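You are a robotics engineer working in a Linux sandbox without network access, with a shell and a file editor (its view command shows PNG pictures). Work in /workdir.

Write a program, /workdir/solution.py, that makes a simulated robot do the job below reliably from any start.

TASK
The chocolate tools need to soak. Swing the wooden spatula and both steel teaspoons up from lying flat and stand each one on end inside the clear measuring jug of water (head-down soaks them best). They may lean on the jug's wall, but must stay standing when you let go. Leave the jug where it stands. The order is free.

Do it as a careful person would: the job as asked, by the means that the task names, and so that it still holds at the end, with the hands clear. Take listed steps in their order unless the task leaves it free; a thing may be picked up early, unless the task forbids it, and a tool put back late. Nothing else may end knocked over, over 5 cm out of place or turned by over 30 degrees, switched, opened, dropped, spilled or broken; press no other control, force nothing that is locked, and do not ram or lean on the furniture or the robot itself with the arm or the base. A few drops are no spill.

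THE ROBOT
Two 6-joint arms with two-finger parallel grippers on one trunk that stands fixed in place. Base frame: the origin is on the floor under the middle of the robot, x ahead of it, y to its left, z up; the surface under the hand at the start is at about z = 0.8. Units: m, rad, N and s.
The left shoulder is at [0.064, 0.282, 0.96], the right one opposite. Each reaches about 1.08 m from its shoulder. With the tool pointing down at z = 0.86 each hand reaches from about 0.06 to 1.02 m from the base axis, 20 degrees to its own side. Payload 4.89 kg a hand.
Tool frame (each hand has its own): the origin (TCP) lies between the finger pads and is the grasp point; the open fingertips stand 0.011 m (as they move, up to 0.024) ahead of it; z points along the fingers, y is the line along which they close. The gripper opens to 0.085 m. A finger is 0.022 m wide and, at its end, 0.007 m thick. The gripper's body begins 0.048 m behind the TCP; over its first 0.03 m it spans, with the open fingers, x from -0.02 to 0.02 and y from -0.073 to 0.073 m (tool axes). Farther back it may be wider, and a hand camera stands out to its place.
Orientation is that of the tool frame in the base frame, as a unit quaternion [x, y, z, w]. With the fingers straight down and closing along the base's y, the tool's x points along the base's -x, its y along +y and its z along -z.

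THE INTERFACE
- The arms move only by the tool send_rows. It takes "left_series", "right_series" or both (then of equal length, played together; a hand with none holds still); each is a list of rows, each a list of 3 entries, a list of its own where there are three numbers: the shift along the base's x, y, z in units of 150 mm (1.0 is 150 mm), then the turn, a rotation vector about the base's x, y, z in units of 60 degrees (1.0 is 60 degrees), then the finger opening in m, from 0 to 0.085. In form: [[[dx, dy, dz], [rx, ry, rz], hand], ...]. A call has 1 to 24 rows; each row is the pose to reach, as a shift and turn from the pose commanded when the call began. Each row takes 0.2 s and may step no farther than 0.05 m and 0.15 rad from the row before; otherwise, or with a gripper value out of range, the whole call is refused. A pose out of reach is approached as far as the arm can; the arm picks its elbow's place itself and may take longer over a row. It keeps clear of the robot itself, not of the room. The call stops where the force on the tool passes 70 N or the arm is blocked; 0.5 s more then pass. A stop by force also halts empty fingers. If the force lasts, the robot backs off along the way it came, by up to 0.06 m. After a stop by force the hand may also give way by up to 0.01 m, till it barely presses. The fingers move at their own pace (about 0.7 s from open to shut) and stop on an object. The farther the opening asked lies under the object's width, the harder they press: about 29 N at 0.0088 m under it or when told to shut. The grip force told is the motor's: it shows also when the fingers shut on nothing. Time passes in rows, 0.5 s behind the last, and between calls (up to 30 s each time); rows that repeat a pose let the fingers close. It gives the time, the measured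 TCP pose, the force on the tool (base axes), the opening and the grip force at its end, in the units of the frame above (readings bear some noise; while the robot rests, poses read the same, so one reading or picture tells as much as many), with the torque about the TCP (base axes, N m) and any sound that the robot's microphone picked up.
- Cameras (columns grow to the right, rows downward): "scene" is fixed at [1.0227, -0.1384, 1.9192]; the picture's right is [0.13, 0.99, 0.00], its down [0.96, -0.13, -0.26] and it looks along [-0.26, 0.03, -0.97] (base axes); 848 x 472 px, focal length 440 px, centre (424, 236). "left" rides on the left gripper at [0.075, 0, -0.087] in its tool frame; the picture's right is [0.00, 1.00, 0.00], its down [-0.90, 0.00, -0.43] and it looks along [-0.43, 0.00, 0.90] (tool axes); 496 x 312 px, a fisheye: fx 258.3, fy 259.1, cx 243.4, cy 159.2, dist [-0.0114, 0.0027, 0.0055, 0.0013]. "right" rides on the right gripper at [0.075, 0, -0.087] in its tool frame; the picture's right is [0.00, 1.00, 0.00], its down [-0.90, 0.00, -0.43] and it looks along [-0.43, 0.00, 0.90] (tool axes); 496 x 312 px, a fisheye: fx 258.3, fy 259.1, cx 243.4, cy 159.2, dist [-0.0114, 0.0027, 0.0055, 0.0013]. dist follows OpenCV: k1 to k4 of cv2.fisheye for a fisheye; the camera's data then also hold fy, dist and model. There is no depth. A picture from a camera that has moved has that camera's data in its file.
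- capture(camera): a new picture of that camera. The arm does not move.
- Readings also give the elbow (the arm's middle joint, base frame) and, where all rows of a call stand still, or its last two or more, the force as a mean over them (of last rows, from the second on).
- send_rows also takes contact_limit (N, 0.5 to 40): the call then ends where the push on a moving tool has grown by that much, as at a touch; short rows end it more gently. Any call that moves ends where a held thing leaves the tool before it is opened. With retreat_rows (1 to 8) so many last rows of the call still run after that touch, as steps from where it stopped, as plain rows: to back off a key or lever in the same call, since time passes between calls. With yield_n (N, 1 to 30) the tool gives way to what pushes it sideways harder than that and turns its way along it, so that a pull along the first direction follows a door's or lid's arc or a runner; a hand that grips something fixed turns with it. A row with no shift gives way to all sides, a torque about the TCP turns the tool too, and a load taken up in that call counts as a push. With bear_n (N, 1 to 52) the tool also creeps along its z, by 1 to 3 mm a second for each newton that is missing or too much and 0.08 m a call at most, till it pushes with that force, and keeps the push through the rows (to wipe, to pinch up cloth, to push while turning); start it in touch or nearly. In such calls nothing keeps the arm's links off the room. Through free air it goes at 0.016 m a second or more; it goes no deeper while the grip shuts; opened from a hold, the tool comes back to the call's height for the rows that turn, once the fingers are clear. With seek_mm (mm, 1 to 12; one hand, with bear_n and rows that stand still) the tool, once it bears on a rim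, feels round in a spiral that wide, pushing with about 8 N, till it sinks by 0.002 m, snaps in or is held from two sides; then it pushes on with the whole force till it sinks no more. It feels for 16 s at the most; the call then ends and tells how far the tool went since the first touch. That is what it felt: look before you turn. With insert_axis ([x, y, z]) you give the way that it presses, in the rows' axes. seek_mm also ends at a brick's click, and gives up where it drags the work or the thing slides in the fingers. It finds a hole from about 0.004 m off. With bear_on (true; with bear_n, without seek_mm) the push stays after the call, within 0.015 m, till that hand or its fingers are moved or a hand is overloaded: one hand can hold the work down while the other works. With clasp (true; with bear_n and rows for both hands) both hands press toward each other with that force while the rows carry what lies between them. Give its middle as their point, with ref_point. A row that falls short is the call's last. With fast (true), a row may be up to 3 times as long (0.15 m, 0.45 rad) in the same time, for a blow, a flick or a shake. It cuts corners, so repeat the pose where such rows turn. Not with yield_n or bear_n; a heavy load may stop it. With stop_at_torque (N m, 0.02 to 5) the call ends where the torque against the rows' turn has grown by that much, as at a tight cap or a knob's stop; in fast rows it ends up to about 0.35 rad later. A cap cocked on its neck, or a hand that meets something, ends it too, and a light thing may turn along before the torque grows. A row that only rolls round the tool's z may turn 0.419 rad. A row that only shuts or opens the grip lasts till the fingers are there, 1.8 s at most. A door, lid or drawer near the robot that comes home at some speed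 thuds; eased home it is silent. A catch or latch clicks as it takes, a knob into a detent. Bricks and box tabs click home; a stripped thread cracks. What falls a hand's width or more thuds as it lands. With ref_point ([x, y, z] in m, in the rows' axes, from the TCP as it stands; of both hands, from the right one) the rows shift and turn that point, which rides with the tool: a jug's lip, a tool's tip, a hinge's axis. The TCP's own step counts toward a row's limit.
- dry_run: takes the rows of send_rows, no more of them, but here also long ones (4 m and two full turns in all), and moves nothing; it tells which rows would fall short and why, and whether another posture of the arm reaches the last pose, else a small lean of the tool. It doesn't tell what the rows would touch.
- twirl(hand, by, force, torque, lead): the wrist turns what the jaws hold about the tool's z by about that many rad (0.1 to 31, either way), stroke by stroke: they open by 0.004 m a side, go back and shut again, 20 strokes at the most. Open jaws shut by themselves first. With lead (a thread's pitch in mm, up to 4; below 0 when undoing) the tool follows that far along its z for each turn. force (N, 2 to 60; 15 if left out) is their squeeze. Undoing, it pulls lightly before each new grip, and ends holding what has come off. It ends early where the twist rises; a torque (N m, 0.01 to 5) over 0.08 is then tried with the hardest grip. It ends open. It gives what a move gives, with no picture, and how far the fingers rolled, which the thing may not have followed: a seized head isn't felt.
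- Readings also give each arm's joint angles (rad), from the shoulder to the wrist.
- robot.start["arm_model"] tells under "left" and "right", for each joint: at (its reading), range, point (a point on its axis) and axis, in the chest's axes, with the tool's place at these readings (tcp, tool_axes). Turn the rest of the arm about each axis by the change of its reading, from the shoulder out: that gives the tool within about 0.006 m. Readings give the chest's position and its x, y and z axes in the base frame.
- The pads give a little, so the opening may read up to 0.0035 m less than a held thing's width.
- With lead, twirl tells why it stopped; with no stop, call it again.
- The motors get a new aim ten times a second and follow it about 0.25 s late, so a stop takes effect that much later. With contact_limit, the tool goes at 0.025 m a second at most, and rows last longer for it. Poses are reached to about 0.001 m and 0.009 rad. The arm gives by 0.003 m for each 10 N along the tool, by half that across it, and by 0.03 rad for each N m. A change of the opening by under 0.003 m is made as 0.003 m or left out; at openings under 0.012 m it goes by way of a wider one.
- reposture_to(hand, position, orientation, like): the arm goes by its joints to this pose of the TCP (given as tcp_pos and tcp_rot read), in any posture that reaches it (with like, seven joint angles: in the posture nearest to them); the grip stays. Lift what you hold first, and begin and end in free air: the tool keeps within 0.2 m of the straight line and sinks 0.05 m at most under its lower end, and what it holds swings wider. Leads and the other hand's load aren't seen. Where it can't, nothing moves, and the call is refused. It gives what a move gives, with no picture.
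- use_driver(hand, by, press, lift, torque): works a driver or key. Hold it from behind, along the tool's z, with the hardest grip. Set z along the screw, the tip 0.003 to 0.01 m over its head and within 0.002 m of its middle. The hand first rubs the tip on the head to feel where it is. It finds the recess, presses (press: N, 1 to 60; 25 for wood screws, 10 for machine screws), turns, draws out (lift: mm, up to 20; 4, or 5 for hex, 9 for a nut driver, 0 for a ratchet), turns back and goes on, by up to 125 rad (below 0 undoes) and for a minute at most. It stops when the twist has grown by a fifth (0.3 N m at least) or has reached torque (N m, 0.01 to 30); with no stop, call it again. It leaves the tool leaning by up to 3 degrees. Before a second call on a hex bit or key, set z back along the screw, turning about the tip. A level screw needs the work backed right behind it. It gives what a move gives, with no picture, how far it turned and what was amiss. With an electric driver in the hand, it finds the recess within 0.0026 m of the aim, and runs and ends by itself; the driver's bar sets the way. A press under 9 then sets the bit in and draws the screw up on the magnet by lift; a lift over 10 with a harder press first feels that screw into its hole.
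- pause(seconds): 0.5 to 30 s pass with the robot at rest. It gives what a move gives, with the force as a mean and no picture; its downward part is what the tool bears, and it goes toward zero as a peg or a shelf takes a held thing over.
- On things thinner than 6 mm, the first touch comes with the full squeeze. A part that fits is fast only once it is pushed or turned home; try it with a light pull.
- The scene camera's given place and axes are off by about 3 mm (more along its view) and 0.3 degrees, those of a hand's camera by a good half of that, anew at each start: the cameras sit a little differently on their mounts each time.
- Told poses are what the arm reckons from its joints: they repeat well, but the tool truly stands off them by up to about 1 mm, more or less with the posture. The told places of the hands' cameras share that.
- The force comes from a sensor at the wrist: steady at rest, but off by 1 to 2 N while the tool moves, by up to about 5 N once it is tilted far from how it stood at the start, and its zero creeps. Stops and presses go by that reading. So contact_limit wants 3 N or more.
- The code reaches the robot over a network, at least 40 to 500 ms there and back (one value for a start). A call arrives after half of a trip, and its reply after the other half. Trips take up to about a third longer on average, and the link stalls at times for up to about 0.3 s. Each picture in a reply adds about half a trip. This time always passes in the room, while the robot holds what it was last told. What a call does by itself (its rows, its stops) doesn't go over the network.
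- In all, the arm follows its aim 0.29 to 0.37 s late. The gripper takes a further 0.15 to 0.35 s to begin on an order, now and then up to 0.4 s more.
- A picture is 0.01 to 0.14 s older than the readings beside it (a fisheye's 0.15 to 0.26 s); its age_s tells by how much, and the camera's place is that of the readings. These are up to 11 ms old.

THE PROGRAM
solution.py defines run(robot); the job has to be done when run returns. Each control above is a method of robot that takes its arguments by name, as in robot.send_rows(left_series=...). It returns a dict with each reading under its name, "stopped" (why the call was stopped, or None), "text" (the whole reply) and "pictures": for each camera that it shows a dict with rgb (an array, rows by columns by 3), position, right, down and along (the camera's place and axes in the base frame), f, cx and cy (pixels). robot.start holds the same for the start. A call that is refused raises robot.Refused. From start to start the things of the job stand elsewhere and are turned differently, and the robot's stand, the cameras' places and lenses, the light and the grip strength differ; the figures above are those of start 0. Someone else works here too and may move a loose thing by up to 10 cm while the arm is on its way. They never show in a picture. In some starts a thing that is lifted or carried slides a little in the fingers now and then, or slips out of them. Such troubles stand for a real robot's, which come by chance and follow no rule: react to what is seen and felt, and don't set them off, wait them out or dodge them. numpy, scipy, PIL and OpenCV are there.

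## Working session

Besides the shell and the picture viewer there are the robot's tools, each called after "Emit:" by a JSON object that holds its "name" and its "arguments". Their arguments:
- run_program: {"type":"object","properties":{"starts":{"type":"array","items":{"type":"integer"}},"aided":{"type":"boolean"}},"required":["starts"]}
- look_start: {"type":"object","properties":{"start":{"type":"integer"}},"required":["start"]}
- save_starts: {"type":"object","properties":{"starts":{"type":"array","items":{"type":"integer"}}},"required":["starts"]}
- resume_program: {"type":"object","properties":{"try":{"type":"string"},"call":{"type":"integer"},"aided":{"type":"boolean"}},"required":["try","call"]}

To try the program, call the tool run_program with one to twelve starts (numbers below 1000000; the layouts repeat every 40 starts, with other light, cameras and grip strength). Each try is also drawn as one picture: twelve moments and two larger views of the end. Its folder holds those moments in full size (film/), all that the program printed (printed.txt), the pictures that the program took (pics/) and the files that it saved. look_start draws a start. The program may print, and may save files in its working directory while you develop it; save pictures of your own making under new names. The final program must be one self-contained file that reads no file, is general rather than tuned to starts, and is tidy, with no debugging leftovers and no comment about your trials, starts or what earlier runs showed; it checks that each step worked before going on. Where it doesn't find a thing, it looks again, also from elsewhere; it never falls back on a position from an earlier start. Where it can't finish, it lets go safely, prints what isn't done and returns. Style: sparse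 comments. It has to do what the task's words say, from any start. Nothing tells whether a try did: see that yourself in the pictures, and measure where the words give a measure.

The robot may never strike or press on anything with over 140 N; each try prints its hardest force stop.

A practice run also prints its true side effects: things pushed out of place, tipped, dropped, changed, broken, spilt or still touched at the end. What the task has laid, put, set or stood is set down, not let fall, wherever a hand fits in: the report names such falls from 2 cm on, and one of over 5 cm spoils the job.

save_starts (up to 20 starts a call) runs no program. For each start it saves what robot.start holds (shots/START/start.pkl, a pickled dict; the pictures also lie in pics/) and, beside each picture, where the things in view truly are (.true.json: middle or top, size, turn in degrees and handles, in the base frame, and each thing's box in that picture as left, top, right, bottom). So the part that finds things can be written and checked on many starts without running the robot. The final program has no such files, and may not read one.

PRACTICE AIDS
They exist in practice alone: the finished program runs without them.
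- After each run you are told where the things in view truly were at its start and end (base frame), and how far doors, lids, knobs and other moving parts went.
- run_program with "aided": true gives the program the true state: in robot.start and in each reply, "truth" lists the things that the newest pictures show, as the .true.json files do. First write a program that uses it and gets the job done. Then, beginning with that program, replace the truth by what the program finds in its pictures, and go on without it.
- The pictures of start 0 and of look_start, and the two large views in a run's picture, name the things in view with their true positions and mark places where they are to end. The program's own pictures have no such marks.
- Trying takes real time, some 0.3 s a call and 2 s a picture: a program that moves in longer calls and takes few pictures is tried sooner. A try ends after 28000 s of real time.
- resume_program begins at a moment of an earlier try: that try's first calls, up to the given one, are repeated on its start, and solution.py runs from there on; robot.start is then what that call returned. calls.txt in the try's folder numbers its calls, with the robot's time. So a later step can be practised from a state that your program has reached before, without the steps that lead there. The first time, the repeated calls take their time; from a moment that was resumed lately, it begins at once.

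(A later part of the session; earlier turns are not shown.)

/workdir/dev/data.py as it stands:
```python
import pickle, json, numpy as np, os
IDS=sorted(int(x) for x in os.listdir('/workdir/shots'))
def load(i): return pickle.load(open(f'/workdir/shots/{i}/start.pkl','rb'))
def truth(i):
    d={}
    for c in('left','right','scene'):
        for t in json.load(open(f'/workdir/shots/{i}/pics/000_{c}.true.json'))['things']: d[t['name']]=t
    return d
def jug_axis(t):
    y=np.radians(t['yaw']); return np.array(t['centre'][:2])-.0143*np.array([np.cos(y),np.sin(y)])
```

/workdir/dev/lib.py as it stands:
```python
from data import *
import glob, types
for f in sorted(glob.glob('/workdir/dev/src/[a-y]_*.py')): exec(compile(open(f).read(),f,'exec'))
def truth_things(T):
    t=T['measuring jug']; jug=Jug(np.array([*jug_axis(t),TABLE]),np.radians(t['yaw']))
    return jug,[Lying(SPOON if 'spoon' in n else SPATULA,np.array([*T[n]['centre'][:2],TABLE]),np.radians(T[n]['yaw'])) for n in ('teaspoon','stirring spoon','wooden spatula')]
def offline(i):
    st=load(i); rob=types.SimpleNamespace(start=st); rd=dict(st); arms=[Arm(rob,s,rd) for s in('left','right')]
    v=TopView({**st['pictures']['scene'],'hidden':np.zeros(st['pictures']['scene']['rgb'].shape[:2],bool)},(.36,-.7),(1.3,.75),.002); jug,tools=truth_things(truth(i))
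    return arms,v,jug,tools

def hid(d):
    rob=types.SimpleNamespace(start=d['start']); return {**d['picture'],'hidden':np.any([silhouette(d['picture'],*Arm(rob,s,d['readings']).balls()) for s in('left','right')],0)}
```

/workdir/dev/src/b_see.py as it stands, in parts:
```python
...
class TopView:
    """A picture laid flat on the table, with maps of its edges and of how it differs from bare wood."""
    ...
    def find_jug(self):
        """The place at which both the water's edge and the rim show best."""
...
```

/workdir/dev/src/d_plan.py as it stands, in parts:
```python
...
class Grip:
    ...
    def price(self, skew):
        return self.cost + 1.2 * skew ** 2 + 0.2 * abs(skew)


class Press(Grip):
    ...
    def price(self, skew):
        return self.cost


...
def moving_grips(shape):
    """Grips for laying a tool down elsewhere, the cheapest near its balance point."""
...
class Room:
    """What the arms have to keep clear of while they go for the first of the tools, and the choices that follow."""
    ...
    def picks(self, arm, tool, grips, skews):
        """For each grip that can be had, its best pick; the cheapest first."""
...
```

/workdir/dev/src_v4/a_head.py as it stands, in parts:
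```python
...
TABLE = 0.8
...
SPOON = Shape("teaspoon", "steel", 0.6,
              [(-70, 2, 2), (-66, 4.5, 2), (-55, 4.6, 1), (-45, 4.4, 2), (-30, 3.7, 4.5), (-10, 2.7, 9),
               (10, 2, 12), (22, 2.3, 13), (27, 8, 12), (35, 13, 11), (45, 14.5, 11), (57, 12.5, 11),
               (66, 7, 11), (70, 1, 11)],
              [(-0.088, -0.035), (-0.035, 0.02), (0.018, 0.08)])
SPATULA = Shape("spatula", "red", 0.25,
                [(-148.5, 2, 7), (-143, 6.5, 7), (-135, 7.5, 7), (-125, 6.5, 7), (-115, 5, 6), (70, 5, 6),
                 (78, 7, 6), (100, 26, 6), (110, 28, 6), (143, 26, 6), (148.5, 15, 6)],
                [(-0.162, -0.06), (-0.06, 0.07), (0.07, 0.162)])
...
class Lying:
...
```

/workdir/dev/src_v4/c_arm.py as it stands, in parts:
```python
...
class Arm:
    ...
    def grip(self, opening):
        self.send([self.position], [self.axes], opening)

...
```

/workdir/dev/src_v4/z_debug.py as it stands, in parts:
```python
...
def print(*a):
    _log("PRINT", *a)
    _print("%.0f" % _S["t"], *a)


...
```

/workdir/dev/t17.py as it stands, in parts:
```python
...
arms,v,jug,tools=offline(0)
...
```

Emit:
{"name": "run_program", "arguments": {"starts": [84,86,88,89,91,94,95,98,59,127,123,125], "aided": true}}

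```text
start 84: the program ran to its end; ended at 191 s after 133 calls; force stops 0; side effects: none; picture: runs/020_start84/film.png
truly, at the start (base frame, m): stirring spoon middle [0.835, 0.155, 0.807], turned -39.0 degrees; measuring jug middle [0.689, -0.153, 0.872], turned -140.0 degrees; teaspoon middle [0.994, -0.214, 0.807], turned 32.0 degrees; wooden spatula middle [0.667, 0.146, 0.806], turned -75.0 degrees
truly, at the end (base frame, m): stirring spoon middle [0.685, -0.176, 0.872], turned 63.0 degrees; measuring jug middle [0.689, -0.153, 0.872], turned -140.0 degrees; teaspoon middle [0.736, -0.143, 0.872], turned 175.0 degrees; wooden spatula middle [0.67, -0.102, 0.951], turned -49.0 degrees
191 The spatula and both teaspoons stand in the jug.

start 86: the program ran to its end; ended at 279 s after 183 calls; force stops 0; side effects: none; picture: runs/020_start86/film.png
truly, at the start (base frame, m): stirring spoon middle [0.991, 0.155, 0.807], turned -40.0 degrees; measuring jug middle [0.623, -0.173, 0.872], turned 141.0 degrees; teaspoon middle [1.029, -0.149, 0.807], turned 13.0 degrees; wooden spatula middle [0.569, 0.102, 0.806], turned -90.0 degrees
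truly, at the end (base frame, m): stirring spoon middle [0.613, -0.212, 0.872], turned 46.0 degrees; measuring jug middle [0.623, -0.173, 0.872], turned 141.0 degrees; teaspoon middle [0.668, -0.178, 0.872], turned -167.0 degrees; wooden spatula middle [0.602, -0.142, 0.951], turned -52.0 degrees
truly, parts that move: ink pad lid turns from 0 (shut) to 178 (open) degrees: 178 at the start, 178 to 178 on the way, 178 at the end
278 The spatula and both teaspoons stand in the jug.

start 88: the program ran to its end; ended at 459 s after 295 calls; force stops 0; side effects: none; picture: runs/020_start88/film.png
truly, at the start (base frame, m): stirring spoon middle [1.059, 0.123, 0.807], turned 32.0 degrees; measuring jug middle [0.717, -0.144, 0.872], turned -18.0 degrees; teaspoon middle [1.055, -0.235, 0.807], turned 170.0 degrees; wooden spatula middle [0.812, 0.171, 0.806], turned -109.0 degrees
truly, at the end (base frame, m): stirring spoon middle [0.733, -0.158, 0.872], turned 155.0 degrees; measuring jug middle [0.717, -0.144, 0.872], turned -18.0 degrees; teaspoon middle [0.702, -0.105, 0.872], turned -92.0 degrees; wooden spatula middle [0.661, -0.168, 0.951], turned 32.0 degrees
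37 Trying again: the right hand did not arrive (stopped in row 4 (right hand): the held thing left the tool; the commanded pose is now the measured one)
73 Trying again: the left hand did not arrive (stopped in row 3 (left hand): the held thing left the tool; the commanded pose is now the measured one)
181 Trying again: missed the teaspoon
218 Trying again: the right hand did not arrive (stopped in row 3 (right hand): the held thing left the tool; the commanded pose is now the measured one)
302 Trying again: the right hand did not arrive (stopped in row 3 (right hand): the held thing left the tool; the commanded pose is now the measured one)
330 Trying again: the right hand did not arrive (stopped in row 3 (right hand): the held thing left the tool; the commanded pose is now the measured one)
458 The spatula and both teaspoons stand in the jug.

start 89: the program ran to its end; ended at 302 s after 205 calls; force stops 0; side effects: none; picture: runs/020_start89/film.png
truly, at the start (base frame, m): stirring spoon middle [1.031, 0.115, 0.807], turned 173.0 degrees; measuring jug middle [0.79, -0.107, 0.872], turned -49.0 degrees; teaspoon middle [0.963, -0.218, 0.807], turned -131.0 degrees; wooden spatula middle [0.727, 0.245, 0.806], turned -69.0 degrees
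truly, at the end (base frame, m): stirring spoon middle [0.814, -0.091, 0.872], turned -165.0 degrees; measuring jug middle [0.79, -0.107, 0.872], turned -49.0 degrees; teaspoon middle [0.779, -0.132, 0.872], turned 93.0 degrees; wooden spatula middle [0.731, -0.079, 0.95], turned -16.0 degrees
136 Trying again: missed the teaspoon
302 The spatula and both teaspoons stand in the jug.

start 91: the program ran to its end; ended at 1622 s after 896 calls; force stops 0; side effects: none; picture: runs/020_start91/film.png
truly, at the start (base frame, m): stirring spoon middle [0.957, 0.087, 0.807], turned -40.0 degrees; measuring jug middle [0.734, -0.133, 0.872], turned -112.0 degrees; teaspoon middle [0.957, -0.196, 0.807], turned 162.0 degrees; wooden spatula middle [0.732, 0.19, 0.806], turned 51.0 degrees
truly, at the end (base frame, m): stirring spoon middle [0.77, -0.134, 0.872], turned 145.0 degrees; measuring jug middle [0.734, -0.133, 0.872], turned -112.0 degrees; teaspoon middle [1.06, -0.164, 0.808], turned 158.0 degrees; wooden spatula middle [0.695, -0.144, 0.95], turned 28.0 degrees
truly, parts that move: ink pad lid turns from 0 (shut) to 178 (open) degrees: 178 at the start, 178 to 178 on the way, 178 at the end
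34 Trying again: missed the teaspoon
73 Trying again: the right hand did not arrive (stopped in row 3 (right hand): the held thing left the tool; the commanded pose is now the measured one)
108 Trying again: the left hand did not arrive (stopped in row 3 (left hand): the held thing left the tool; the commanded pose is now the measured one)
156 Trying again: the teaspoon has rolled in the fingers
221 Trying again: the teaspoon has rolled in the fingers
937 Trying again: no teaspoon to take hold of at [ 1.06 -0.17  0.8 ]
1031 Trying again: the right hand did not arrive (stopped in row 3 (right hand): the held thing left the tool; the commanded pose is now the measured one)
1125 Trying again: the right hand did not arrive (stopped in row 3 (right hand): the held thing left the tool; the commanded pose is now the measured one)
1341 Trying again: no tool in sight on the table
1431 Trying again: no tool in sight on the table
1522 Trying again: no tool in sight on the table
1616 Trying again: no tool in sight on the table
1621 Not seen standing in the jug: teaspoon

start 94: the program ran to its end; ended at 298 s after 178 calls; force stops 0; side effects: none; picture: runs/020_start94/film.png
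truly, at the start (base frame, m): stirring spoon middle [0.902, 0.08, 0.807], turned -151.0 degrees; measuring jug middle [0.671, -0.223, 0.872], turned 177.0 degrees; teaspoon middle [0.858, -0.19, 0.807], turned 31.0 degrees; wooden spatula middle [0.647, 0.333, 0.806], turned -144.0 degrees
truly, at the end (base frame, m): stirring spoon middle [0.714, -0.247, 0.872], turned 135.0 degrees; measuring jug middle [0.671, -0.223, 0.872], turned 177.0 degrees; teaspoon middle [0.657, -0.242, 0.872], turned 26.0 degrees; wooden spatula middle [0.685, -0.173, 0.951], turned -89.0 degrees
297 The spatula and both teaspoons stand in the jug.

start 95: the program ran to its end; ended at 311 s after 187 calls; force stops 0; side effects: none; picture: runs/020_start95/film.png
truly, at the start (base frame, m): stirring spoon middle [0.82, 0.155, 0.807], turned -111.0 degrees; measuring jug middle [0.667, -0.16, 0.872], turned 61.0 degrees; teaspoon middle [0.999, -0.157, 0.807], turned -176.0 degrees; wooden spatula middle [0.589, 0.139, 0.806], turned 111.0 degrees
truly, at the end (base frame, m): stirring spoon middle [0.637, -0.145, 0.872], turned -52.0 degrees; measuring jug middle [0.667, -0.16, 0.872], turned 61.0 degrees; teaspoon middle [0.695, -0.169, 0.872], turned -179.0 degrees; wooden spatula middle [0.662, -0.225, 0.951], turned 91.0 degrees
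truly, parts that move: ink pad lid turns from 0 (shut) to 178 (open) degrees: 178 at the start, 178 to 178 on the way, 178 at the end
311 The spatula and both teaspoons stand in the jug.

start 98: the program ran to its end; ended at 326 s after 210 calls; force stops 0; side effects: none; picture: runs/020_start98/film.png
truly, at the start (base frame, m): stirring spoon middle [0.904, 0.18, 0.807], turned 14.0 degrees; measuring jug middle [0.642, -0.119, 0.872], turned 112.0 degrees; teaspoon middle [0.95, -0.096, 0.807], turned 21.0 degrees; wooden spatula middle [0.67, 0.165, 0.806], turned -107.0 degrees
truly, at the end (base frame, m): stirring spoon middle [0.678, -0.15, 0.872], turned 155.0 degrees; measuring jug middle [0.642, -0.119, 0.872], turned 112.0 degrees; teaspoon middle [0.647, -0.096, 0.872], turned -93.0 degrees; wooden spatula middle [0.6, -0.153, 0.95], turned 25.0 degrees
truly, parts that move: ink pad lid turns from 0 (shut) to 178 (open) degrees: 178 at the start, 178 to 178 on the way, 178 at the end
152 Trying again: missed the teaspoon
326 The spatula and both teaspoons stand in the jug.

start 59: the program ran to its end; ended at 570 s after 352 calls; force stops 0; side effects: none; picture: runs/020_start59/film.png
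truly, at the start (base frame, m): stirring spoon middle [0.883, 0.166, 0.807], turned 175.0 degrees; measuring jug middle [0.731, -0.095, 0.872], turned -124.0 degrees; teaspoon middle [1.052, -0.113, 0.807], turned 176.0 degrees; wooden spatula middle [0.731, 0.353, 0.806], turned 1.0 degrees
truly, at the end (base frame, m): stirring spoon middle [0.769, -0.101, 0.872], turned 145.0 degrees; measuring jug middle [0.731, -0.095, 0.872], turned -124.0 degrees; teaspoon middle [0.729, -0.049, 0.872], turned -87.0 degrees; wooden spatula middle [0.697, -0.114, 0.951], turned 39.0 degrees
truly, parts that move: ink pad lid turns from 0 (shut) to 178 (open) degrees: 178 at the start, 178 to 178 on the way, 178 at the end
111 Trying again: the right hand did not arrive (stopped in row 3 (right hand): the held thing left the tool; the commanded pose is now the measured one)
282 Trying again: the right hand did not arrive (stopped in row 3 (right hand): the held thing left the tool; the commanded pose is now the measured one)
380 Trying again: the teaspoon has rolled in the fingers
495 Trying again: the right hand did not arrive (stopped in row 3 (right hand): the held thing left the tool; the commanded pose is now the measured one)
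570 The spatula and both teaspoons stand in the jug.

start 127: the program ran to its end; ended at 367 s after 238 calls; force stops 0; side effects: none; picture: runs/020_start127/film.png
truly, at the start (base frame, m): stirring spoon middle [0.932, 0.118, 0.807], turned 15.0 degrees; measuring jug middle [0.732, -0.101, 0.872], turned 89.0 degrees; teaspoon middle [0.902, -0.216, 0.807], turned -12.0 degrees; wooden spatula middle [0.676, 0.17, 0.806], turned -54.0 degrees
truly, at the end (base frame, m): stirring spoon middle [0.71, -0.09, 0.871], turned -48.0 degrees; measuring jug middle [0.732, -0.101, 0.872], turned 89.0 degrees; teaspoon middle [0.767, -0.11, 0.872], turned -169.0 degrees; wooden spatula middle [0.698, -0.154, 0.951], turned 51.0 degrees
43 Trying again: the left hand did not arrive (stopped in row 3 (left hand): the held thing left the tool; the commanded pose is now the measured one)
189 Trying again: the left hand did not arrive (stopped in row 1 (left hand): the held thing left the tool; the commanded pose is now the measured one)
367 The spatula and both teaspoons stand in the jug.

start 123: the program ran to its end; ended at 456 s after 248 calls; force stops 0; side effects: none; picture: runs/020_start123/film.png
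truly, at the start (base frame, m): stirring spoon middle [0.85, 0.317, 0.807], turned -54.0 degrees; measuring jug middle [0.746, -0.274, 0.872], turned 82.0 degrees; teaspoon middle [1.05, -0.157, 0.807], turned -33.0 degrees; wooden spatula middle [0.622, 0.422, 0.806], turned -86.0 degrees
truly, at the end (base frame, m): stirring spoon middle [0.729, -0.256, 0.872], turned -67.0 degrees; measuring jug middle [0.746, -0.274, 0.872], turned 82.0 degrees; teaspoon middle [0.78, -0.288, 0.872], turned 165.0 degrees; wooden spatula middle [0.704, -0.321, 0.95], turned 30.0 degrees
truly, parts that move: ink pad lid turns from 0 (shut) to 178 (open) degrees: 178 at the start, 178 to 178 on the way, 178 at the end
455 The spatula and both teaspoons stand in the jug.

start 125: the program ran to its end; ended at 362 s after 220 calls; force stops 0; side effects: none; picture: runs/020_start125/film.png
truly, at the start (base frame, m): stirring spoon middle [0.979, 0.176, 0.807], turned -165.0 degrees; measuring jug middle [0.816, -0.284, 0.872], turned -74.0 degrees; teaspoon middle [0.964, -0.135, 0.807], turned 165.0 degrees; wooden spatula middle [0.679, 0.247, 0.806], turned 93.0 degrees
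truly, at the end (base frame, m): stirring spoon middle [0.803, -0.305, 0.872], turned 76.0 degrees; measuring jug middle [0.816, -0.284, 0.872], turned -74.0 degrees; teaspoon middle [0.847, -0.274, 0.872], turned 180.0 degrees; wooden spatula middle [0.795, -0.214, 0.939], turned -75.0 degrees
38 Trying again: missed the teaspoon
84 Trying again: the left hand did not arrive (stopped in row 3 (left hand): the held thing left the tool; the commanded pose is now the measured one)
288 Trying again: the right hand did not arrive (stopped in row 3 (right hand): the held thing left the tool; the commanded pose is now the measured one)
361 The spatula and both teaspoons stand in the jug.
```

```bash
cd /workdir; grep "PLAN\|PRINT\|SURVEY\|SPOT_AG\|scene survey\|drag.*TOUCH" runs/020_start91/log.txt | sed 's/J\[[^L^R^W]*z\[0.8, 0.945\]//; s/W\[.*//' | cut -c1-190 | head -150
```

```text
   1.2 PIC 1 scene survey L[0.957, 0.087, 0.807] y-40 t0 z[0.8, 0.814]  R[0.957, -0.196, 0.807] y162 t0 z[0.8, 0.814] 
   9.7 SURVEY teaspoon(0.957 -0.194 y163 s0.77) 36.4s
   9.7 PLAN [Grip(right u-0.012 tilt-15 rev0 skew0 c0.36), teaspoon(0.835 -0.280 y80 s1.00)] 2.1s
  22.3 SPOT_AGAIN teaspoon(0.956 -0.195 y162 s0.81) 4.0s
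  34.3 PRINT Trying again: missed the teaspoon
  44.7 PIC 4 scene survey L[0.957, 0.087, 0.807] y-40 t0 z[0.8, 0.814]  R[1.056, -0.219, 0.807] y171 t0 z[0.8, 0.814] 
  44.7 SURVEY teaspoon(1.056 -0.217 y172 s0.81) 12.9s
  44.7 PLAN [Grip(right u0.003 tilt-32 rev0 skew10 c0.38), teaspoon(0.732 -0.320 y340 s1.00)] 1.5s
  58.1 SPOT_AGAIN teaspoon(1.055 -0.217 y171 s0.81) 1.4s
  72.6 PRINT Trying again: the right hand did not arrive (stopped in row 3 (right hand): the held thing left the tool; the commanded pose is now the measured one)
  82.7 PIC 6 scene survey L[0.957, 0.087, 0.807] y-40 t0 z[0.8, 0.814]  R[1.058, -0.177, 0.808] y164 t176 z[0.797, 0.819] 
  82.7 SURVEY teaspoon(0.956 0.090 y-41 s0.75) 6.9s
  82.7 PLAN [Grip(left u-0.033 tilt56 rev0 skew0 c0.00), None] 0.1s
  93.9 SPOT_AGAIN teaspoon(0.957 0.088 y-40 s0.70) 1.4s
 108.0 PRINT Trying again: the left hand did not arrive (stopped in row 3 (left hand): the held thing left the tool; the commanded pose is now the measured one)
 118.0 PIC 8 scene survey L[0.955, 0.088, 0.807] y-40 t18 z[0.796, 0.819]  R[1.058, -0.177, 0.808] y164 t176 z[0.797, 0.819] 
 118.0 SURVEY teaspoon(0.954 0.090 y-42 s0.70) 10.5s
 118.0 PLAN [Grip(left u-0.033 tilt56 rev0 skew0 c0.00), None] 0.1s
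 130.2 SPOT_AGAIN teaspoon(0.954 0.089 y-41 s0.70) 2.6s
 155.6 PRINT Trying again: the teaspoon has rolled in the fingers
 181.7 PIC 11 scene survey L[0.965, 0.1, 0.807] y-26 t18 z[0.796, 0.819]  R[1.058, -0.177, 0.808] y164 t176 z[0.797, 0.819] 
 181.7 SURVEY teaspoon(0.964 0.102 y-27 s0.70) 9.2s
 181.7 PLAN [Grip(left u-0.033 tilt51 rev0 skew0 c0.06), None] 0.0s
 195.0 SPOT_AGAIN teaspoon(0.963 0.101 y-27 s0.72) 1.3s
 220.6 PRINT Trying again: the teaspoon has rolled in the fingers
 247.2 PIC 14 scene survey L[0.969, 0.115, 0.807] y-11 t13 z[0.797, 0.818]  R[1.058, -0.177, 0.808] y164 t176 z[0.797, 0.819] 
 247.2 SURVEY teaspoon(0.969 0.117 y-10 s0.72) 7.9s
 247.2 PLAN [Grip(left u-0.003 tilt-25 rev1 skew0 c0.20), teaspoon(0.697 0.280 y240 s1.00)] 2.3s
 261.7 SPOT_AGAIN teaspoon(0.968 0.113 y-10 s0.75) 1.4s
 293.5 PLAN [Grip(left u-0.033 tilt56 rev0 skew0 c0.00), None] 0.0s
 303.1 SPOT_AGAIN teaspoon(0.698 0.280 y-121 s0.76) 1.3s
 358.9 PIC 20 scene survey L[0.77, -0.135, 0.872] y145 t78 z[0.801, 0.942]  R[1.058, -0.177, 0.808] y164 t176 z[0.797, 0.819] 
 358.9 SURVEY teaspoon(1.058 -0.175 y166 s0.68) 7.3s
 358.9 PLAN [Press(right u0.046 tilt48 rev0 skew-96 c0.32), teaspoon(1.014 -0.200 y166 s1.00)] 1.5s
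 372.6 SPOT_AGAIN teaspoon(1.057 -0.179 y171 s0.64) 1.2s
 382.5   rows drag r 19 [1.0125, -0.1808, 0.8352] gap 0.0 F [1.5, -1.0, 0.7] TOUCH 
 397.5 PIC 22 scene survey L[0.77, -0.135, 0.872] y145 t78 z[0.801, 0.942]  R[1.058, -0.177, 0.808] y164 t176 z[0.797, 0.819] 
 397.5 SURVEY teaspoon(1.057 -0.175 y166 s0.68) 8.0s
 397.5 PLAN [Press(right u0.046 tilt56 rev0 skew-96 c0.37), teaspoon(1.014 -0.200 y166 s1.00)] 1.7s
 411.6 SPOT_AGAIN teaspoon(1.056 -0.180 y173 s0.60) 1.3s
 421.8   rows drag r 18 [1.0114, -0.187, 0.8225] gap 0.0 F [1.1, -1.0, 0.5] TOUCH 
 436.9 PIC 24 scene survey L[0.77, -0.135, 0.872] y145 t78 z[0.801, 0.942]  R[1.059, -0.173, 0.808] y157 t176 z[0.797, 0.819] 
 436.9 SURVEY teaspoon(1.059 -0.171 y160 s0.64) 7.4s
 436.9 PLAN [Press(right u-0.021 tilt48 rev0 skew-132 c0.64), teaspoon(1.016 -0.196 y160 s1.00)] 2.2s
 451.1 SPOT_AGAIN teaspoon(1.057 -0.176 y160 s0.73) 1.3s
 460.8   rows drag r 19 [1.0708, -0.1868, 0.8282] gap 0.0 F [2.0, 0.8, 1.7] TOUCH 
 476.0 PIC 26 scene survey L[0.77, -0.135, 0.872] y145 t78 z[0.801, 0.942]  R[1.059, -0.174, 0.808] y157 t176 z[0.797, 0.819] 
 476.0 SURVEY teaspoon(1.057 -0.171 y159 s0.62) 6.8s
 476.0 PLAN [Press(right u0.046 tilt35 rev0 skew-120 c1.08), teaspoon(1.014 -0.196 y159 s1.00)] 1.6s
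 488.7 SPOT_AGAIN teaspoon(1.053 -0.175 y160 s0.56) 1.4s
 497.8   rows drag r 19 [1.0103, -0.1602, 0.8378] gap 0.0 F [1.2, 0.6, 1.4] TOUCH 
 512.5 PIC 28 scene survey L[0.77, -0.135, 0.872] y145 t78 z[0.801, 0.942]  R[1.059, -0.174, 0.808] y157 t176 z[0.797, 0.819] 
 512.5 SURVEY teaspoon(1.057 -0.171 y159 s0.62) 6.9s
 512.5 PLAN [Press(right u0.046 tilt48 rev0 skew-108 c1.07), teaspoon(1.014 -0.196 y159 s1.00)] 1.7s
 525.0 SPOT_AGAIN teaspoon(1.054 -0.175 y164 s0.59) 1.3s
 534.2   rows drag r 19 [1.0071, -0.1703, 0.8349] gap 0.0 F [1.4, -0.1, 1.3] TOUCH 
 549.0 PIC 30 scene survey L[0.77, -0.135, 0.872] y145 t78 z[0.801, 0.942]  R[1.059, -0.173, 0.808] y157 t176 z[0.797, 0.819] 
 549.0 SURVEY teaspoon(1.058 -0.171 y159 s0.63) 9.2s
 549.0 PLAN [Press(right u0.046 tilt56 rev0 skew-84 c1.17), teaspoon(1.015 -0.196 y159 s1.00)] 2.0s
 564.6 SPOT_AGAIN teaspoon(1.058 -0.177 y166 s0.59) 2.2s
 564.6 PLAN [Press(right u0.046 tilt35 rev0 skew-120 c0.83), teaspoon(1.015 -0.202 y166 s1.00)] 1.7s
 572.7 SPOT_AGAIN teaspoon(1.057 -0.176 y161 s0.57) 1.3s
 581.7   rows drag r 19 [1.0137, -0.1629, 0.8378] gap 0.0 F [0.8, 0.3, 1.6] TOUCH 
 596.9 PIC 33 scene survey L[0.77, -0.135, 0.872] y145 t78 z[0.801, 0.942]  R[1.059, -0.173, 0.808] y157 t176 z[0.797, 0.819] 
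 596.9 SURVEY teaspoon(1.058 -0.171 y159 s0.64) 9.5s
 596.9 PLAN [Press(right u0.046 tilt56 rev0 skew-84 c1.17), teaspoon(1.015 -0.196 y159 s1.00)] 2.6s
 612.1 SPOT_AGAIN teaspoon(1.057 -0.176 y166 s0.58) 2.4s
 622.0   rows drag r 18 [1.0143, -0.1778, 0.832] gap 0.0 F [1.2, -0.9, 1.1] TOUCH 
 636.8 PIC 35 scene survey L[0.77, -0.135, 0.872] y145 t78 z[0.801, 0.942]  R[1.06, -0.171, 0.808] y157 t176 z[0.797, 0.819] 
 636.8 SURVEY teaspoon(1.058 -0.169 y159 s0.62) 10.6s
 636.8 PLAN [Press(right u-0.021 tilt48 rev0 skew-132 c1.24), teaspoon(1.015 -0.194 y159 s1.00)] 2.1s
 652.9 SPOT_AGAIN teaspoon(1.057 -0.173 y159 s0.71) 1.3s
 663.3   rows drag r 18 [1.0714, -0.1836, 0.8285] gap 0.0 F [2.0, 0.6, 2.4] TOUCH 
 678.5 PIC 37 scene survey L[0.77, -0.135, 0.872] y145 t78 z[0.801, 0.942]  R[1.059, -0.171, 0.808] y157 t176 z[0.797, 0.819] 
 678.5 SURVEY teaspoon(1.057 -0.169 y159 s0.58) 8.5s
 678.5 PLAN [Press(right u0.046 tilt56 rev0 skew-84 c1.73), teaspoon(1.014 -0.194 y159 s1.00)] 1.7s
 692.6 SPOT_AGAIN teaspoon(1.057 -0.174 y165 s0.55) 1.2s
 701.5   rows drag r 18 [1.0148, -0.1752, 0.8325] gap 0.0 F [1.5, -1.0, 0.1] TOUCH 
 716.4 PIC 39 scene survey L[0.77, -0.135, 0.872] y145 t78 z[0.801, 0.942]  R[1.06, -0.165, 0.808] y157 t176 z[0.797, 0.819] 
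 716.4 SURVEY teaspoon(1.059 -0.163 y159 s0.58) 7.1s
 716.4 PLAN [Press(right u0.046 tilt48 rev0 skew-96 c1.85), teaspoon(1.016 -0.188 y159 s1.00)] 1.1s
 728.5 SPOT_AGAIN teaspoon(1.056 -0.168 y164 s0.51) 1.3s
 737.6   rows drag r 19 [1.012, -0.1638, 0.8352] gap 0.0 F [1.3, -0.4, 1.3] TOUCH 
 752.4 PIC 41 scene survey L[0.77, -0.135, 0.872] y145 t78 z[0.801, 0.942]  R[1.06, -0.164, 0.808] y158 t176 z[0.797, 0.819] 
 752.4 SURVEY teaspoon(1.058 -0.162 y160 s0.56) 6.3s
 752.4 PLAN [Press(right u0.046 tilt35 rev0 skew-108 c2.11), teaspoon(1.015 -0.187 y160 s1.00)] 1.3s
 764.6 SPOT_AGAIN teaspoon(1.058 -0.166 y160 s0.49) 1.1s
 773.6   rows drag r 18 [1.0157, -0.1529, 0.8383] gap 0.0 F [0.8, 0.4, 1.7] TOUCH 
 788.4 PIC 43 scene survey L[0.77, -0.135, 0.872] y145 t78 z[0.801, 0.942]  R[1.06, -0.164, 0.808] y158 t176 z[0.797, 0.819] 
 788.4 SURVEY teaspoon(1.059 -0.162 y160 s0.56) 8.3s
 788.4 PLAN [Press(right u-0.021 tilt48 rev0 skew-132 c1.84), teaspoon(1.015 -0.187 y160 s1.00)] 1.7s
 803.4 SPOT_AGAIN teaspoon(1.056 -0.165 y160 s0.65) 1.0s
 812.8   rows drag r 19 [1.0692, -0.1762, 0.8283] gap 0.0 F [1.8, 0.6, 2.3] TOUCH 
 828.2 PIC 45 scene survey L[0.77, -0.135, 0.872] y145 t78 z[0.801, 0.942]  R[1.06, -0.164, 0.808] y158 t176 z[0.797, 0.819] 
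 828.2 SURVEY teaspoon(1.059 -0.162 y160 s0.57) 8.1s
 828.2 PLAN [Press(right u-0.053 tilt48 rev0 skew-144 c1.56), teaspoon(1.034 -0.205 y160 s1.00)] 1.6s
 843.3 SPOT_AGAIN None 1.3s
 854.5 SPOT_AGAIN teaspoon(1.056 -0.163 y164 s0.51) 0.9s
 854.5 PLAN [Press(right u0.046 tilt48 rev0 skew-96 c2.12), teaspoon(1.013 -0.188 y164 s1.00)] 1.7s
 864.4 SPOT_AGAIN None 1.3s
 873.0 SPOT_AGAIN teaspoon(1.056 -0.163 y164 s0.51) 1.4s
 873.0 PLAN [Press(right u0.046 tilt35 rev0 skew-108 c2.16), teaspoon(1.013 -0.188 y164 s1.00)] 1.8s
 883.7 SPOT_AGAIN teaspoon(1.054 -0.165 y161 s0.49) 1.4s
 892.4   rows drag r 18 [1.0119, -0.152, 0.8381] gap 0.0 F [1.8, 0.6, 1.7] TOUCH 
 907.3 PIC 51 scene survey L[0.77, -0.135, 0.872] y145 t78 z[0.801, 0.942]  R[1.06, -0.164, 0.808] y158 t176 z[0.797, 0.819] 
 907.3 SURVEY teaspoon(1.058 -0.162 y159 s0.56) 10.1s
 907.3 PLAN [Press(right u0.046 tilt56 rev0 skew-84 c2.40), teaspoon(1.015 -0.187 y159 s1.00)] 1.8s
 922.1 SPOT_AGAIN teaspoon(1.058 -0.168 y167 s0.49) 1.4s
 922.1 PLAN [Press(right u0.046 tilt56 rev0 skew-96 c2.17), teaspoon(1.015 -0.193 y167 s1.00)] 1.8s
 928.7 SPOT_AGAIN None 1.4s
 937.3 SPOT_AGAIN None 1.4s
 937.3 PRINT Trying again: no teaspoon to take hold of at [ 1.06 -0.17  0.8 ]
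 944.4 PIC 55 scene survey L[0.77, -0.135, 0.872] y145 t78 z[0.801, 0.942]  R[1.06, -0.164, 0.808] y158 t176 z[0.797, 0.819] 
1000.9 SURVEY spatula(0.731 0.191 y51 s0.78) 90.0s
1000.9 PLAN [Grip(right u-0.035 tilt50 rev0 skew0 c0.02), None] 0.1s
1014.1 SPOT_AGAIN spatula(0.728 0.187 y51 s0.71) 1.9s
1030.7 PRINT Trying again: the right hand did not arrive (stopped in row 3 (right hand): the held thing left the tool; the commanded pose is now the measured one)
1039.1 PIC 63 scene survey L[0.77, -0.135, 0.872] y145 t78 z[0.801, 0.942]  R[1.06, -0.164, 0.808] y158 t176 z[0.797, 0.819] 
1095.6 SURVEY spatula(0.722 0.182 y53 s0.70) 96.3s
1095.6 PLAN [Grip(right u-0.035 tilt50 rev0 skew0 c0.00), None] 0.0s
1108.2 SPOT_AGAIN spatula(0.718 0.181 y51 s0.62) 1.8s
1125.0 PRINT Trying again: the right hand did not arrive (stopped in row 3 (right hand): the held thing left the tool; the commanded pose is now the measured one)
1133.3 PIC 71 scene survey L[0.77, -0.135, 0.872] y145 t78 z[0.801, 0.942]  R[1.06, -0.164, 0.808] y158 t176 z[0.797, 0.819] 
1189.3 SURVEY spatula(0.706 0.169 y50 s0.70) 110.3s
1189.3 PLAN [Grip(right u-0.035 tilt50 rev0 skew0 c0.03), None] 0.0s
1202.4 SPOT_AGAIN spatula(0.705 0.166 y50 s0.62) 1.7s
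1256.2 PIC 82 scene survey L[0.77, -0.134, 0.872] y145 t77 z[0.801, 0.942]  R[1.06, -0.164, 0.808] y158 t176 z[0.797, 0.819] 
1341.0 PRINT Trying again: no tool in sight on the table
1347.2 PIC 93 scene survey L[0.77, -0.134, 0.872] y145 t77 z[0.801, 0.942]  R[1.06, -0.164, 0.808] y158 t176 z[0.797, 0.819] 
1431.4 PRINT Trying again: no tool in sight on the table
1437.7 PIC 104 scene survey L[0.77, -0.134, 0.872] y145 t77 z[0.801, 0.942]  R[1.06, -0.164, 0.808] y158 t176 z[0.797, 0.819] 
1522.0 PRINT Trying again: no tool in sight on the table
1528.3 PIC 115 scene survey L[0.77, -0.134, 0.872] y145 t77 z[0.801, 0.942]  R[1.06, -0.164, 0.808] y158 t176 z[0.797, 0.819] 
1616.3 PRINT Trying again: no tool in sight on the table
1621.2 PRINT Not seen standing in the jug: teaspoon
```

View /workdir/runs/020_start91/film.png

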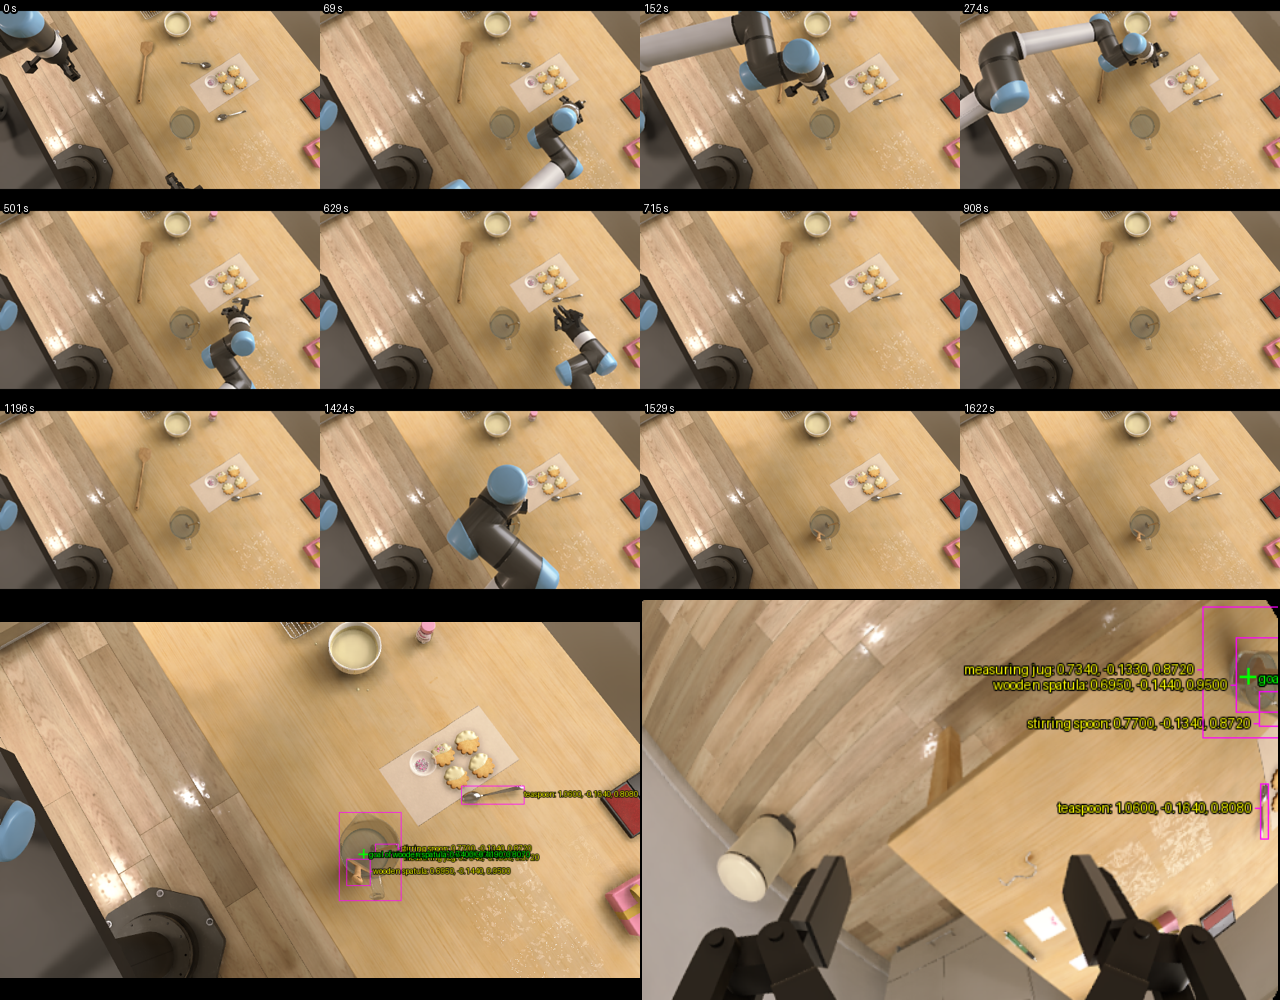

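```bash
cd /workdir/dev; awk '$1>=372 && $1<=392 || $1>=411 && $1<=430 || $1>=451 && $1<=470' ../runs/020_start91/log.txt | grep rows | cut -c1-150; cat > t20.py <<'EOF'
from lib import *
d=pickle.load(open('/workdir/runs/020_start91/c020.pkl','rb'))
print(d['truth']['R'])
rob=types.SimpleNamespace(start=d['start']); arms=[Arm(rob,s,d['readings']) for s in('left','right')]
v=TopView(hid(d),(.36,-.7),(1.3,.75),.002); jug=v.find_jug()
tool=Lying(SPOON,np.array([1.058,-.175,TABLE]),np.radians(166)); W=Lying(SPATULA,np.array([.732,.19,TABLE]),np.radians(51))
room=Room(v,jug,[],[tool,W])
for p in room.picks(arms[1],tool,moving_grips(SPOON),range(-50,51,10))[:10]: print(round(p.cost,2),p.grip.station,np.degrees(p.grip.tilt).round(),p.grip.reverse,np.degrees(p.skew).round(),round(p.grip.price(p.skew),2))
im=v.rgb.copy(); im[room.to_solid<0]=im[room.to_solid<0]*.5+[120,0,0]; im[room.to_speck<=0]=im[room.to_speck<=0]*.5+[0,0,120]
a=np.hstack([v.rgb[250:450,150:400],im[250:450,150:400]])
from PIL import Image
h=pickle.load(open('/workdir/runs/020_start91/c021.pkl','rb'))['picture']['rgb']
out=np.zeros((400+624,1000,3),np.uint8); out[:400]=cv2.resize(a,None,fx=2,fy=2); out[400:,:992]=cv2.resize(h,None,fx=2,fy=2)
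Image.fromarray(out).save('z.png')
EOF
OMP_NUM_THREADS=1 python t20.py
```

```text
 377.6   rows drag r 3 [1.0128, -0.1795, 0.8745] gap 0.0 F [0.8, -0.9, 0.2]  
 378.7   rows drag r 1 [1.0121, -0.1802, 0.8554] gap 0.0 F [1.1, -1.0, 0.1]  
 382.5   rows drag r 19 [1.0125, -0.1808, 0.8352] gap 0.0 F [1.5, -1.0, 0.7] TOUCH 
 386.1   rows drag r 12 [0.9704, -0.2017, 0.8353] gap 0.0 F [1.6, -0.6, 0.2]  
 387.7   rows drag r 2 [0.9705, -0.2014, 0.8749] gap 0.0 F [1.1, -0.6, -0.3]  
 389.4   rows clear_hands/withdraw r 1 [0.9705, -0.2014, 0.8751] gap 0.0159 F [1.2, -0.4, -0.3]  
 391.2   rows clear_hands/withdraw r 3 [0.9703, -0.2015, 0.9093] gap 0.0159 F [1.4, -0.6, -0.4]  
 415.9   rows drag r 3 [1.0114, -0.1863, 0.873] gap 0.0 F [1.4, -0.8, -0.3]  
 417.0   rows drag r 1 [1.0112, -0.1861, 0.8526] gap 0.0 F [1.3, -0.9, -0.4]  
 421.8   rows drag r 18 [1.0114, -0.187, 0.8225] gap 0.0 F [1.1, -1.0, 0.5] TOUCH 
 425.4   rows drag r 12 [0.9694, -0.2069, 0.8228] gap 0.0 F [1.5, -0.1, -0.1]  
 426.9   rows drag r 2 [0.9689, -0.2067, 0.8621] gap 0.0 F [1.1, -0.8, -1.0]  
 428.5   rows clear_hands/withdraw r 1 [0.9689, -0.2066, 0.8623] gap 0.0159 F [1.3, -0.6, -1.1]  
 455.1   rows drag r 2 [1.071, -0.1864, 0.8748] gap 0.0 F [1.6, 0.7, 0.4]  
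 456.2   rows drag r 1 [1.0707, -0.1864, 0.8549] gap 0.0 F [1.6, 0.8, 0.8]  
 460.8   rows drag r 19 [1.0708, -0.1868, 0.8282] gap 0.0 F [2.0, 0.8, 1.7] TOUCH 
 464.4   rows drag r 12 [1.0295, -0.2073, 0.8281] gap 0.0 F [1.7, 1.0, 0.5]  
 466.0   rows drag r 2 [1.0296, -0.2072, 0.8685] gap 0.0 F [1.8, 0.8, 0.1]  
 467.5   rows clear_hands/withdraw r 1 [1.0295, -0.2072, 0.8685] gap 0.0159 F [1.6, 0.9, 0.1]  
 469.3   rows clear_hands/withdraw r 3 [1.0294, -0.2073, 0.9083] gap 0.0159 F [1.3, 1.0, -0.1]  
{'name': 'teaspoon', 'centre': [1.058, -0.177, 0.808], 'size': [0.14, 0.029, 0.014], 'yaw': 164.0, 'tilt': 176, 'foot_top_z': [0.797, 0.819], 'handles': [[1.077, -0.182, 0.809]]}
1.66 -0.03 48.0 True 40.0 1.24
1.79 -0.03 -40.0 False 30.0 0.9
2.01 -0.03 40.0 True 30.0 0.9
2.16 -0.012 -40.0 False 30.0 0.79
2.17 -0.012 40.0 True 40.0 1.08
2.39 -0.042 48.0 True 40.0 1.91
2.53 -0.012 48.0 True 30.0 0.84
2.61 0.003 -40.0 False 30.0 0.7
2.74 0.003 -32.0 False 30.0 0.65
2.85 0.003 40.0 True 30.0 0.7
```

View /workdir/dev/z.png

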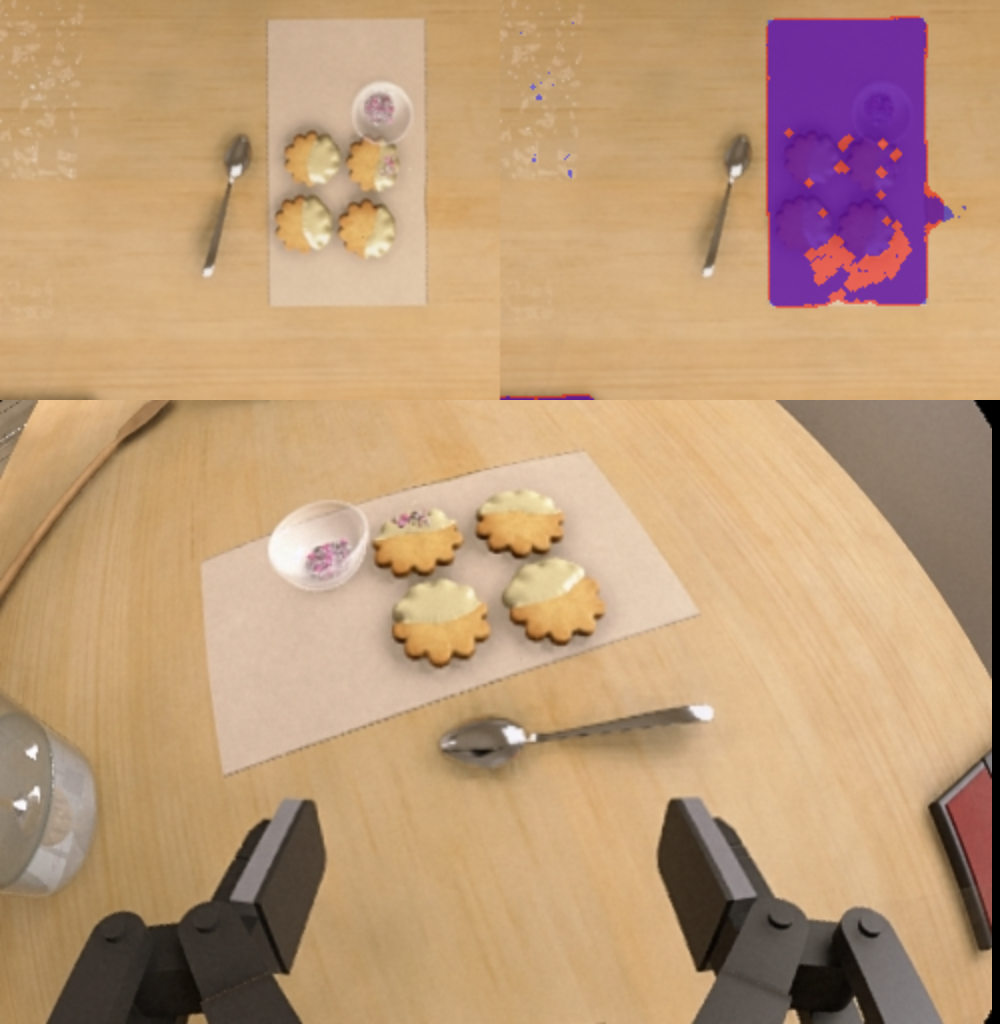

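```bash
cd /workdir; cat > dev/t21.py <<'EOF'
import glob,re,numpy as np
def things(l): return {m[0]:(np.array(eval('['+m[1]+']')),int(m[2]),int(m[3])) for m in re.findall(r'([LRW])\[(.*?)\] y(\S+) t(\S+) z',l)}
for d in sorted(glob.glob('/workdir/runs/*')):
    try: L=open(d+'/log.txt').read().splitlines()
    except: continue
    last={}; pend=None
    for i,l in enumerate(L):
        if ' PIC ' in l:
            t=things(l)
            if pend and ' scene ' in l:
                pl,spot,before,touch=pend; pend=None
                k=min(before,key=lambda k:np.linalg.norm(before[k][0][:2]-spot))
                if k in t: print(d[14:].ljust(13),pl,'| yaw',before[k][1],'t',before[k][2],'dir %.0f'%np.degrees(np.arctan2(*(spot-before[k][0][:2])[::-1])),'moved %.0f mm turned %d'%(1000*np.linalg.norm(t[k][0]-before[k][0]),t[k][1]-before[k][1]),touch)
            last.update(t)
        if ' PLAN ' in l: plan=l
        if 'rows drag' in l and 'TOUCH' in l and not pend:
            m=re.search(r'Press\((.*?) rev.*?skew(\S+) .*?\), (\w+)\((\S+) (\S+)',plan)
            if m: pend=(m.group(3)+' '+m.group(1)+' skew'+m.group(2),np.array([float(m.group(4)),float(m.group(5))]),dict(last),re.search(r', (\S+)\] gap',l).group(1))
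EOF
python dev/t21.py
```

```text
017_start10   teaspoon right u0.046 tilt56 skew96 | yaw -58 t 0 dir -145 moved 35 mm turned -1 0.8263
017_start19   teaspoon right u0.046 tilt48 skew-120 | yaw 176 t 0 dir -150 moved 36 mm turned -3 0.8288
017_start56   teaspoon left u0.046 tilt48 skew144 | yaw 174 t 5 dir 159 moved 38 mm turned -2 0.8288
018_start41   teaspoon left u0.046 tilt35 skew96 | yaw -124 t 0 dir 151 moved 50 mm turned -1 0.8301
018_start50   teaspoon right u0.046 tilt56 skew108 | yaw -58 t 0 dir -162 moved 42 mm turned 0 0.8268
019_start81   teaspoon left u0.046 tilt48 skew96 | yaw -124 t 0 dir 147 moved 43 mm turned 1 0.8288
019_start83   teaspoon right u0.046 tilt56 skew84 | yaw -33 t 0 dir -116 moved 0 mm turned -1 0.8287
019_start83   teaspoon right u0.046 tilt56 skew84 | yaw -34 t 13 dir -115 moved 10 mm turned -6 0.8287
019_start83   teaspoon right u0.046 tilt48 skew84 | yaw -40 t 13 dir -116 moved 18 mm turned -2 0.8301
019_start90   teaspoon right u0.046 tilt56 skew96 | yaw -58 t 0 dir -153 moved 6 mm turned -8 0.8268
019_start90   teaspoon right u0.046 tilt48 skew108 | yaw -66 t 13 dir -153 moved 41 mm turned 1 0.8284
019_start99   teaspoon right u0.046 tilt48 skew-132 | yaw 176 t 0 dir -150 moved 37 mm turned -3 0.8291
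020_start123  teaspoon right u0.046 tilt56 skew84 | yaw -33 t 0 dir -121 moved 50 mm turned 0 0.8265
020_start59   teaspoon right u0.046 tilt56 skew-108 | yaw 176 t 0 dir -155 moved 34 mm turned -355 0.8283
020_start59   teaspoon right u0.046 tilt35 skew-108 | yaw -179 t 13 dir -155 moved 33 mm turned 14 0.8317
020_start59   teaspoon right u0.046 tilt15 skew-144 | yaw -160 t 18 dir -155 moved 37 mm turned 0 0.8322
020_start91   teaspoon right u0.046 tilt48 skew-96 | yaw 164 t 176 dir -152 moved 0 mm turned 0 0.8352
020_start91   teaspoon right u0.046 tilt56 skew-96 | yaw 164 t 176 dir -152 moved 4 mm turned -7 0.8225
020_start91   teaspoon right u-0.021 tilt48 skew-132 | yaw 157 t 176 dir -152 moved 1 mm turned 0 0.8282
020_start91   teaspoon right u0.046 tilt35 skew-120 | yaw 157 t 176 dir -154 moved 0 mm turned 0 0.8378
020_start91   teaspoon right u0.046 tilt48 skew-108 | yaw 157 t 176 dir -154 moved 1 mm turned 0 0.8349
020_start91   teaspoon right u0.046 tilt35 skew-120 | yaw 157 t 176 dir -147 moved 0 mm turned 0 0.8378
020_start91   teaspoon right u0.046 tilt56 skew-84 | yaw 157 t 176 dir -152 moved 2 mm turned 0 0.832
020_start91   teaspoon right u-0.021 tilt48 skew-132 | yaw 157 t 176 dir -153 moved 1 mm turned 0 0.8285
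020_start91   teaspoon right u0.046 tilt56 skew-84 | yaw 157 t 176 dir -153 moved 6 mm turned 0 0.8325
020_start91   teaspoon right u0.046 tilt48 skew-96 | yaw 157 t 176 dir -152 moved 1 mm turned 1 0.8352
020_start91   teaspoon right u0.046 tilt35 skew-108 | yaw 158 t 176 dir -153 moved 0 mm turned 0 0.8383
020_start91   teaspoon right u-0.021 tilt48 skew-132 | yaw 158 t 176 dir -153 moved 0 mm turned 0 0.8283
020_start91   teaspoon right u0.046 tilt35 skew-108 | yaw 158 t 176 dir -153 moved 0 mm turned 0 0.8381
```

```bash
cd /workdir; grep -l "rows drag" runs/*/log.txt | head -30; cat dev/zz_force.py; for f in $(grep -l "rows drag" runs/01[0-6]*/log.txt); do echo $f; grep "PLAN\|scene survey\|drag.*TOUCH" $f | sed 's/J\[[^L^R^W]*z\[0.8, 0.945\]//; s/z\[[^]]*\]//g' | cut -c1-190 | head -24; done
```

```text
runs/017_start10/log.txt
runs/017_start19/log.txt
runs/017_start56/log.txt
runs/018_start41/log.txt
runs/018_start50/log.txt
runs/019_start81/log.txt
runs/019_start83/log.txt
runs/019_start90/log.txt
runs/019_start99/log.txt
runs/020_start123/log.txt
runs/020_start59/log.txt
runs/020_start91/log.txt


_plan0 = Room.plan
_drag0 = Job.drag
_S["drags"] = 0
def _plan(self, arms, tool, patience):
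    if _S["drags"] < 3:
        o = self.drags(arms, tool, 0)
        if o:
            r = min(o, key=lambda x: x[0])[1:]
            _log("FORCED PLAN", _show(r))
            return r
    return _plan0(self, arms, tool, patience)
def _drag(self, *a):
    _S["drags"] += 1
    return _drag0(self, *a)
Room.plan = _plan
Job.drag = _drag
```

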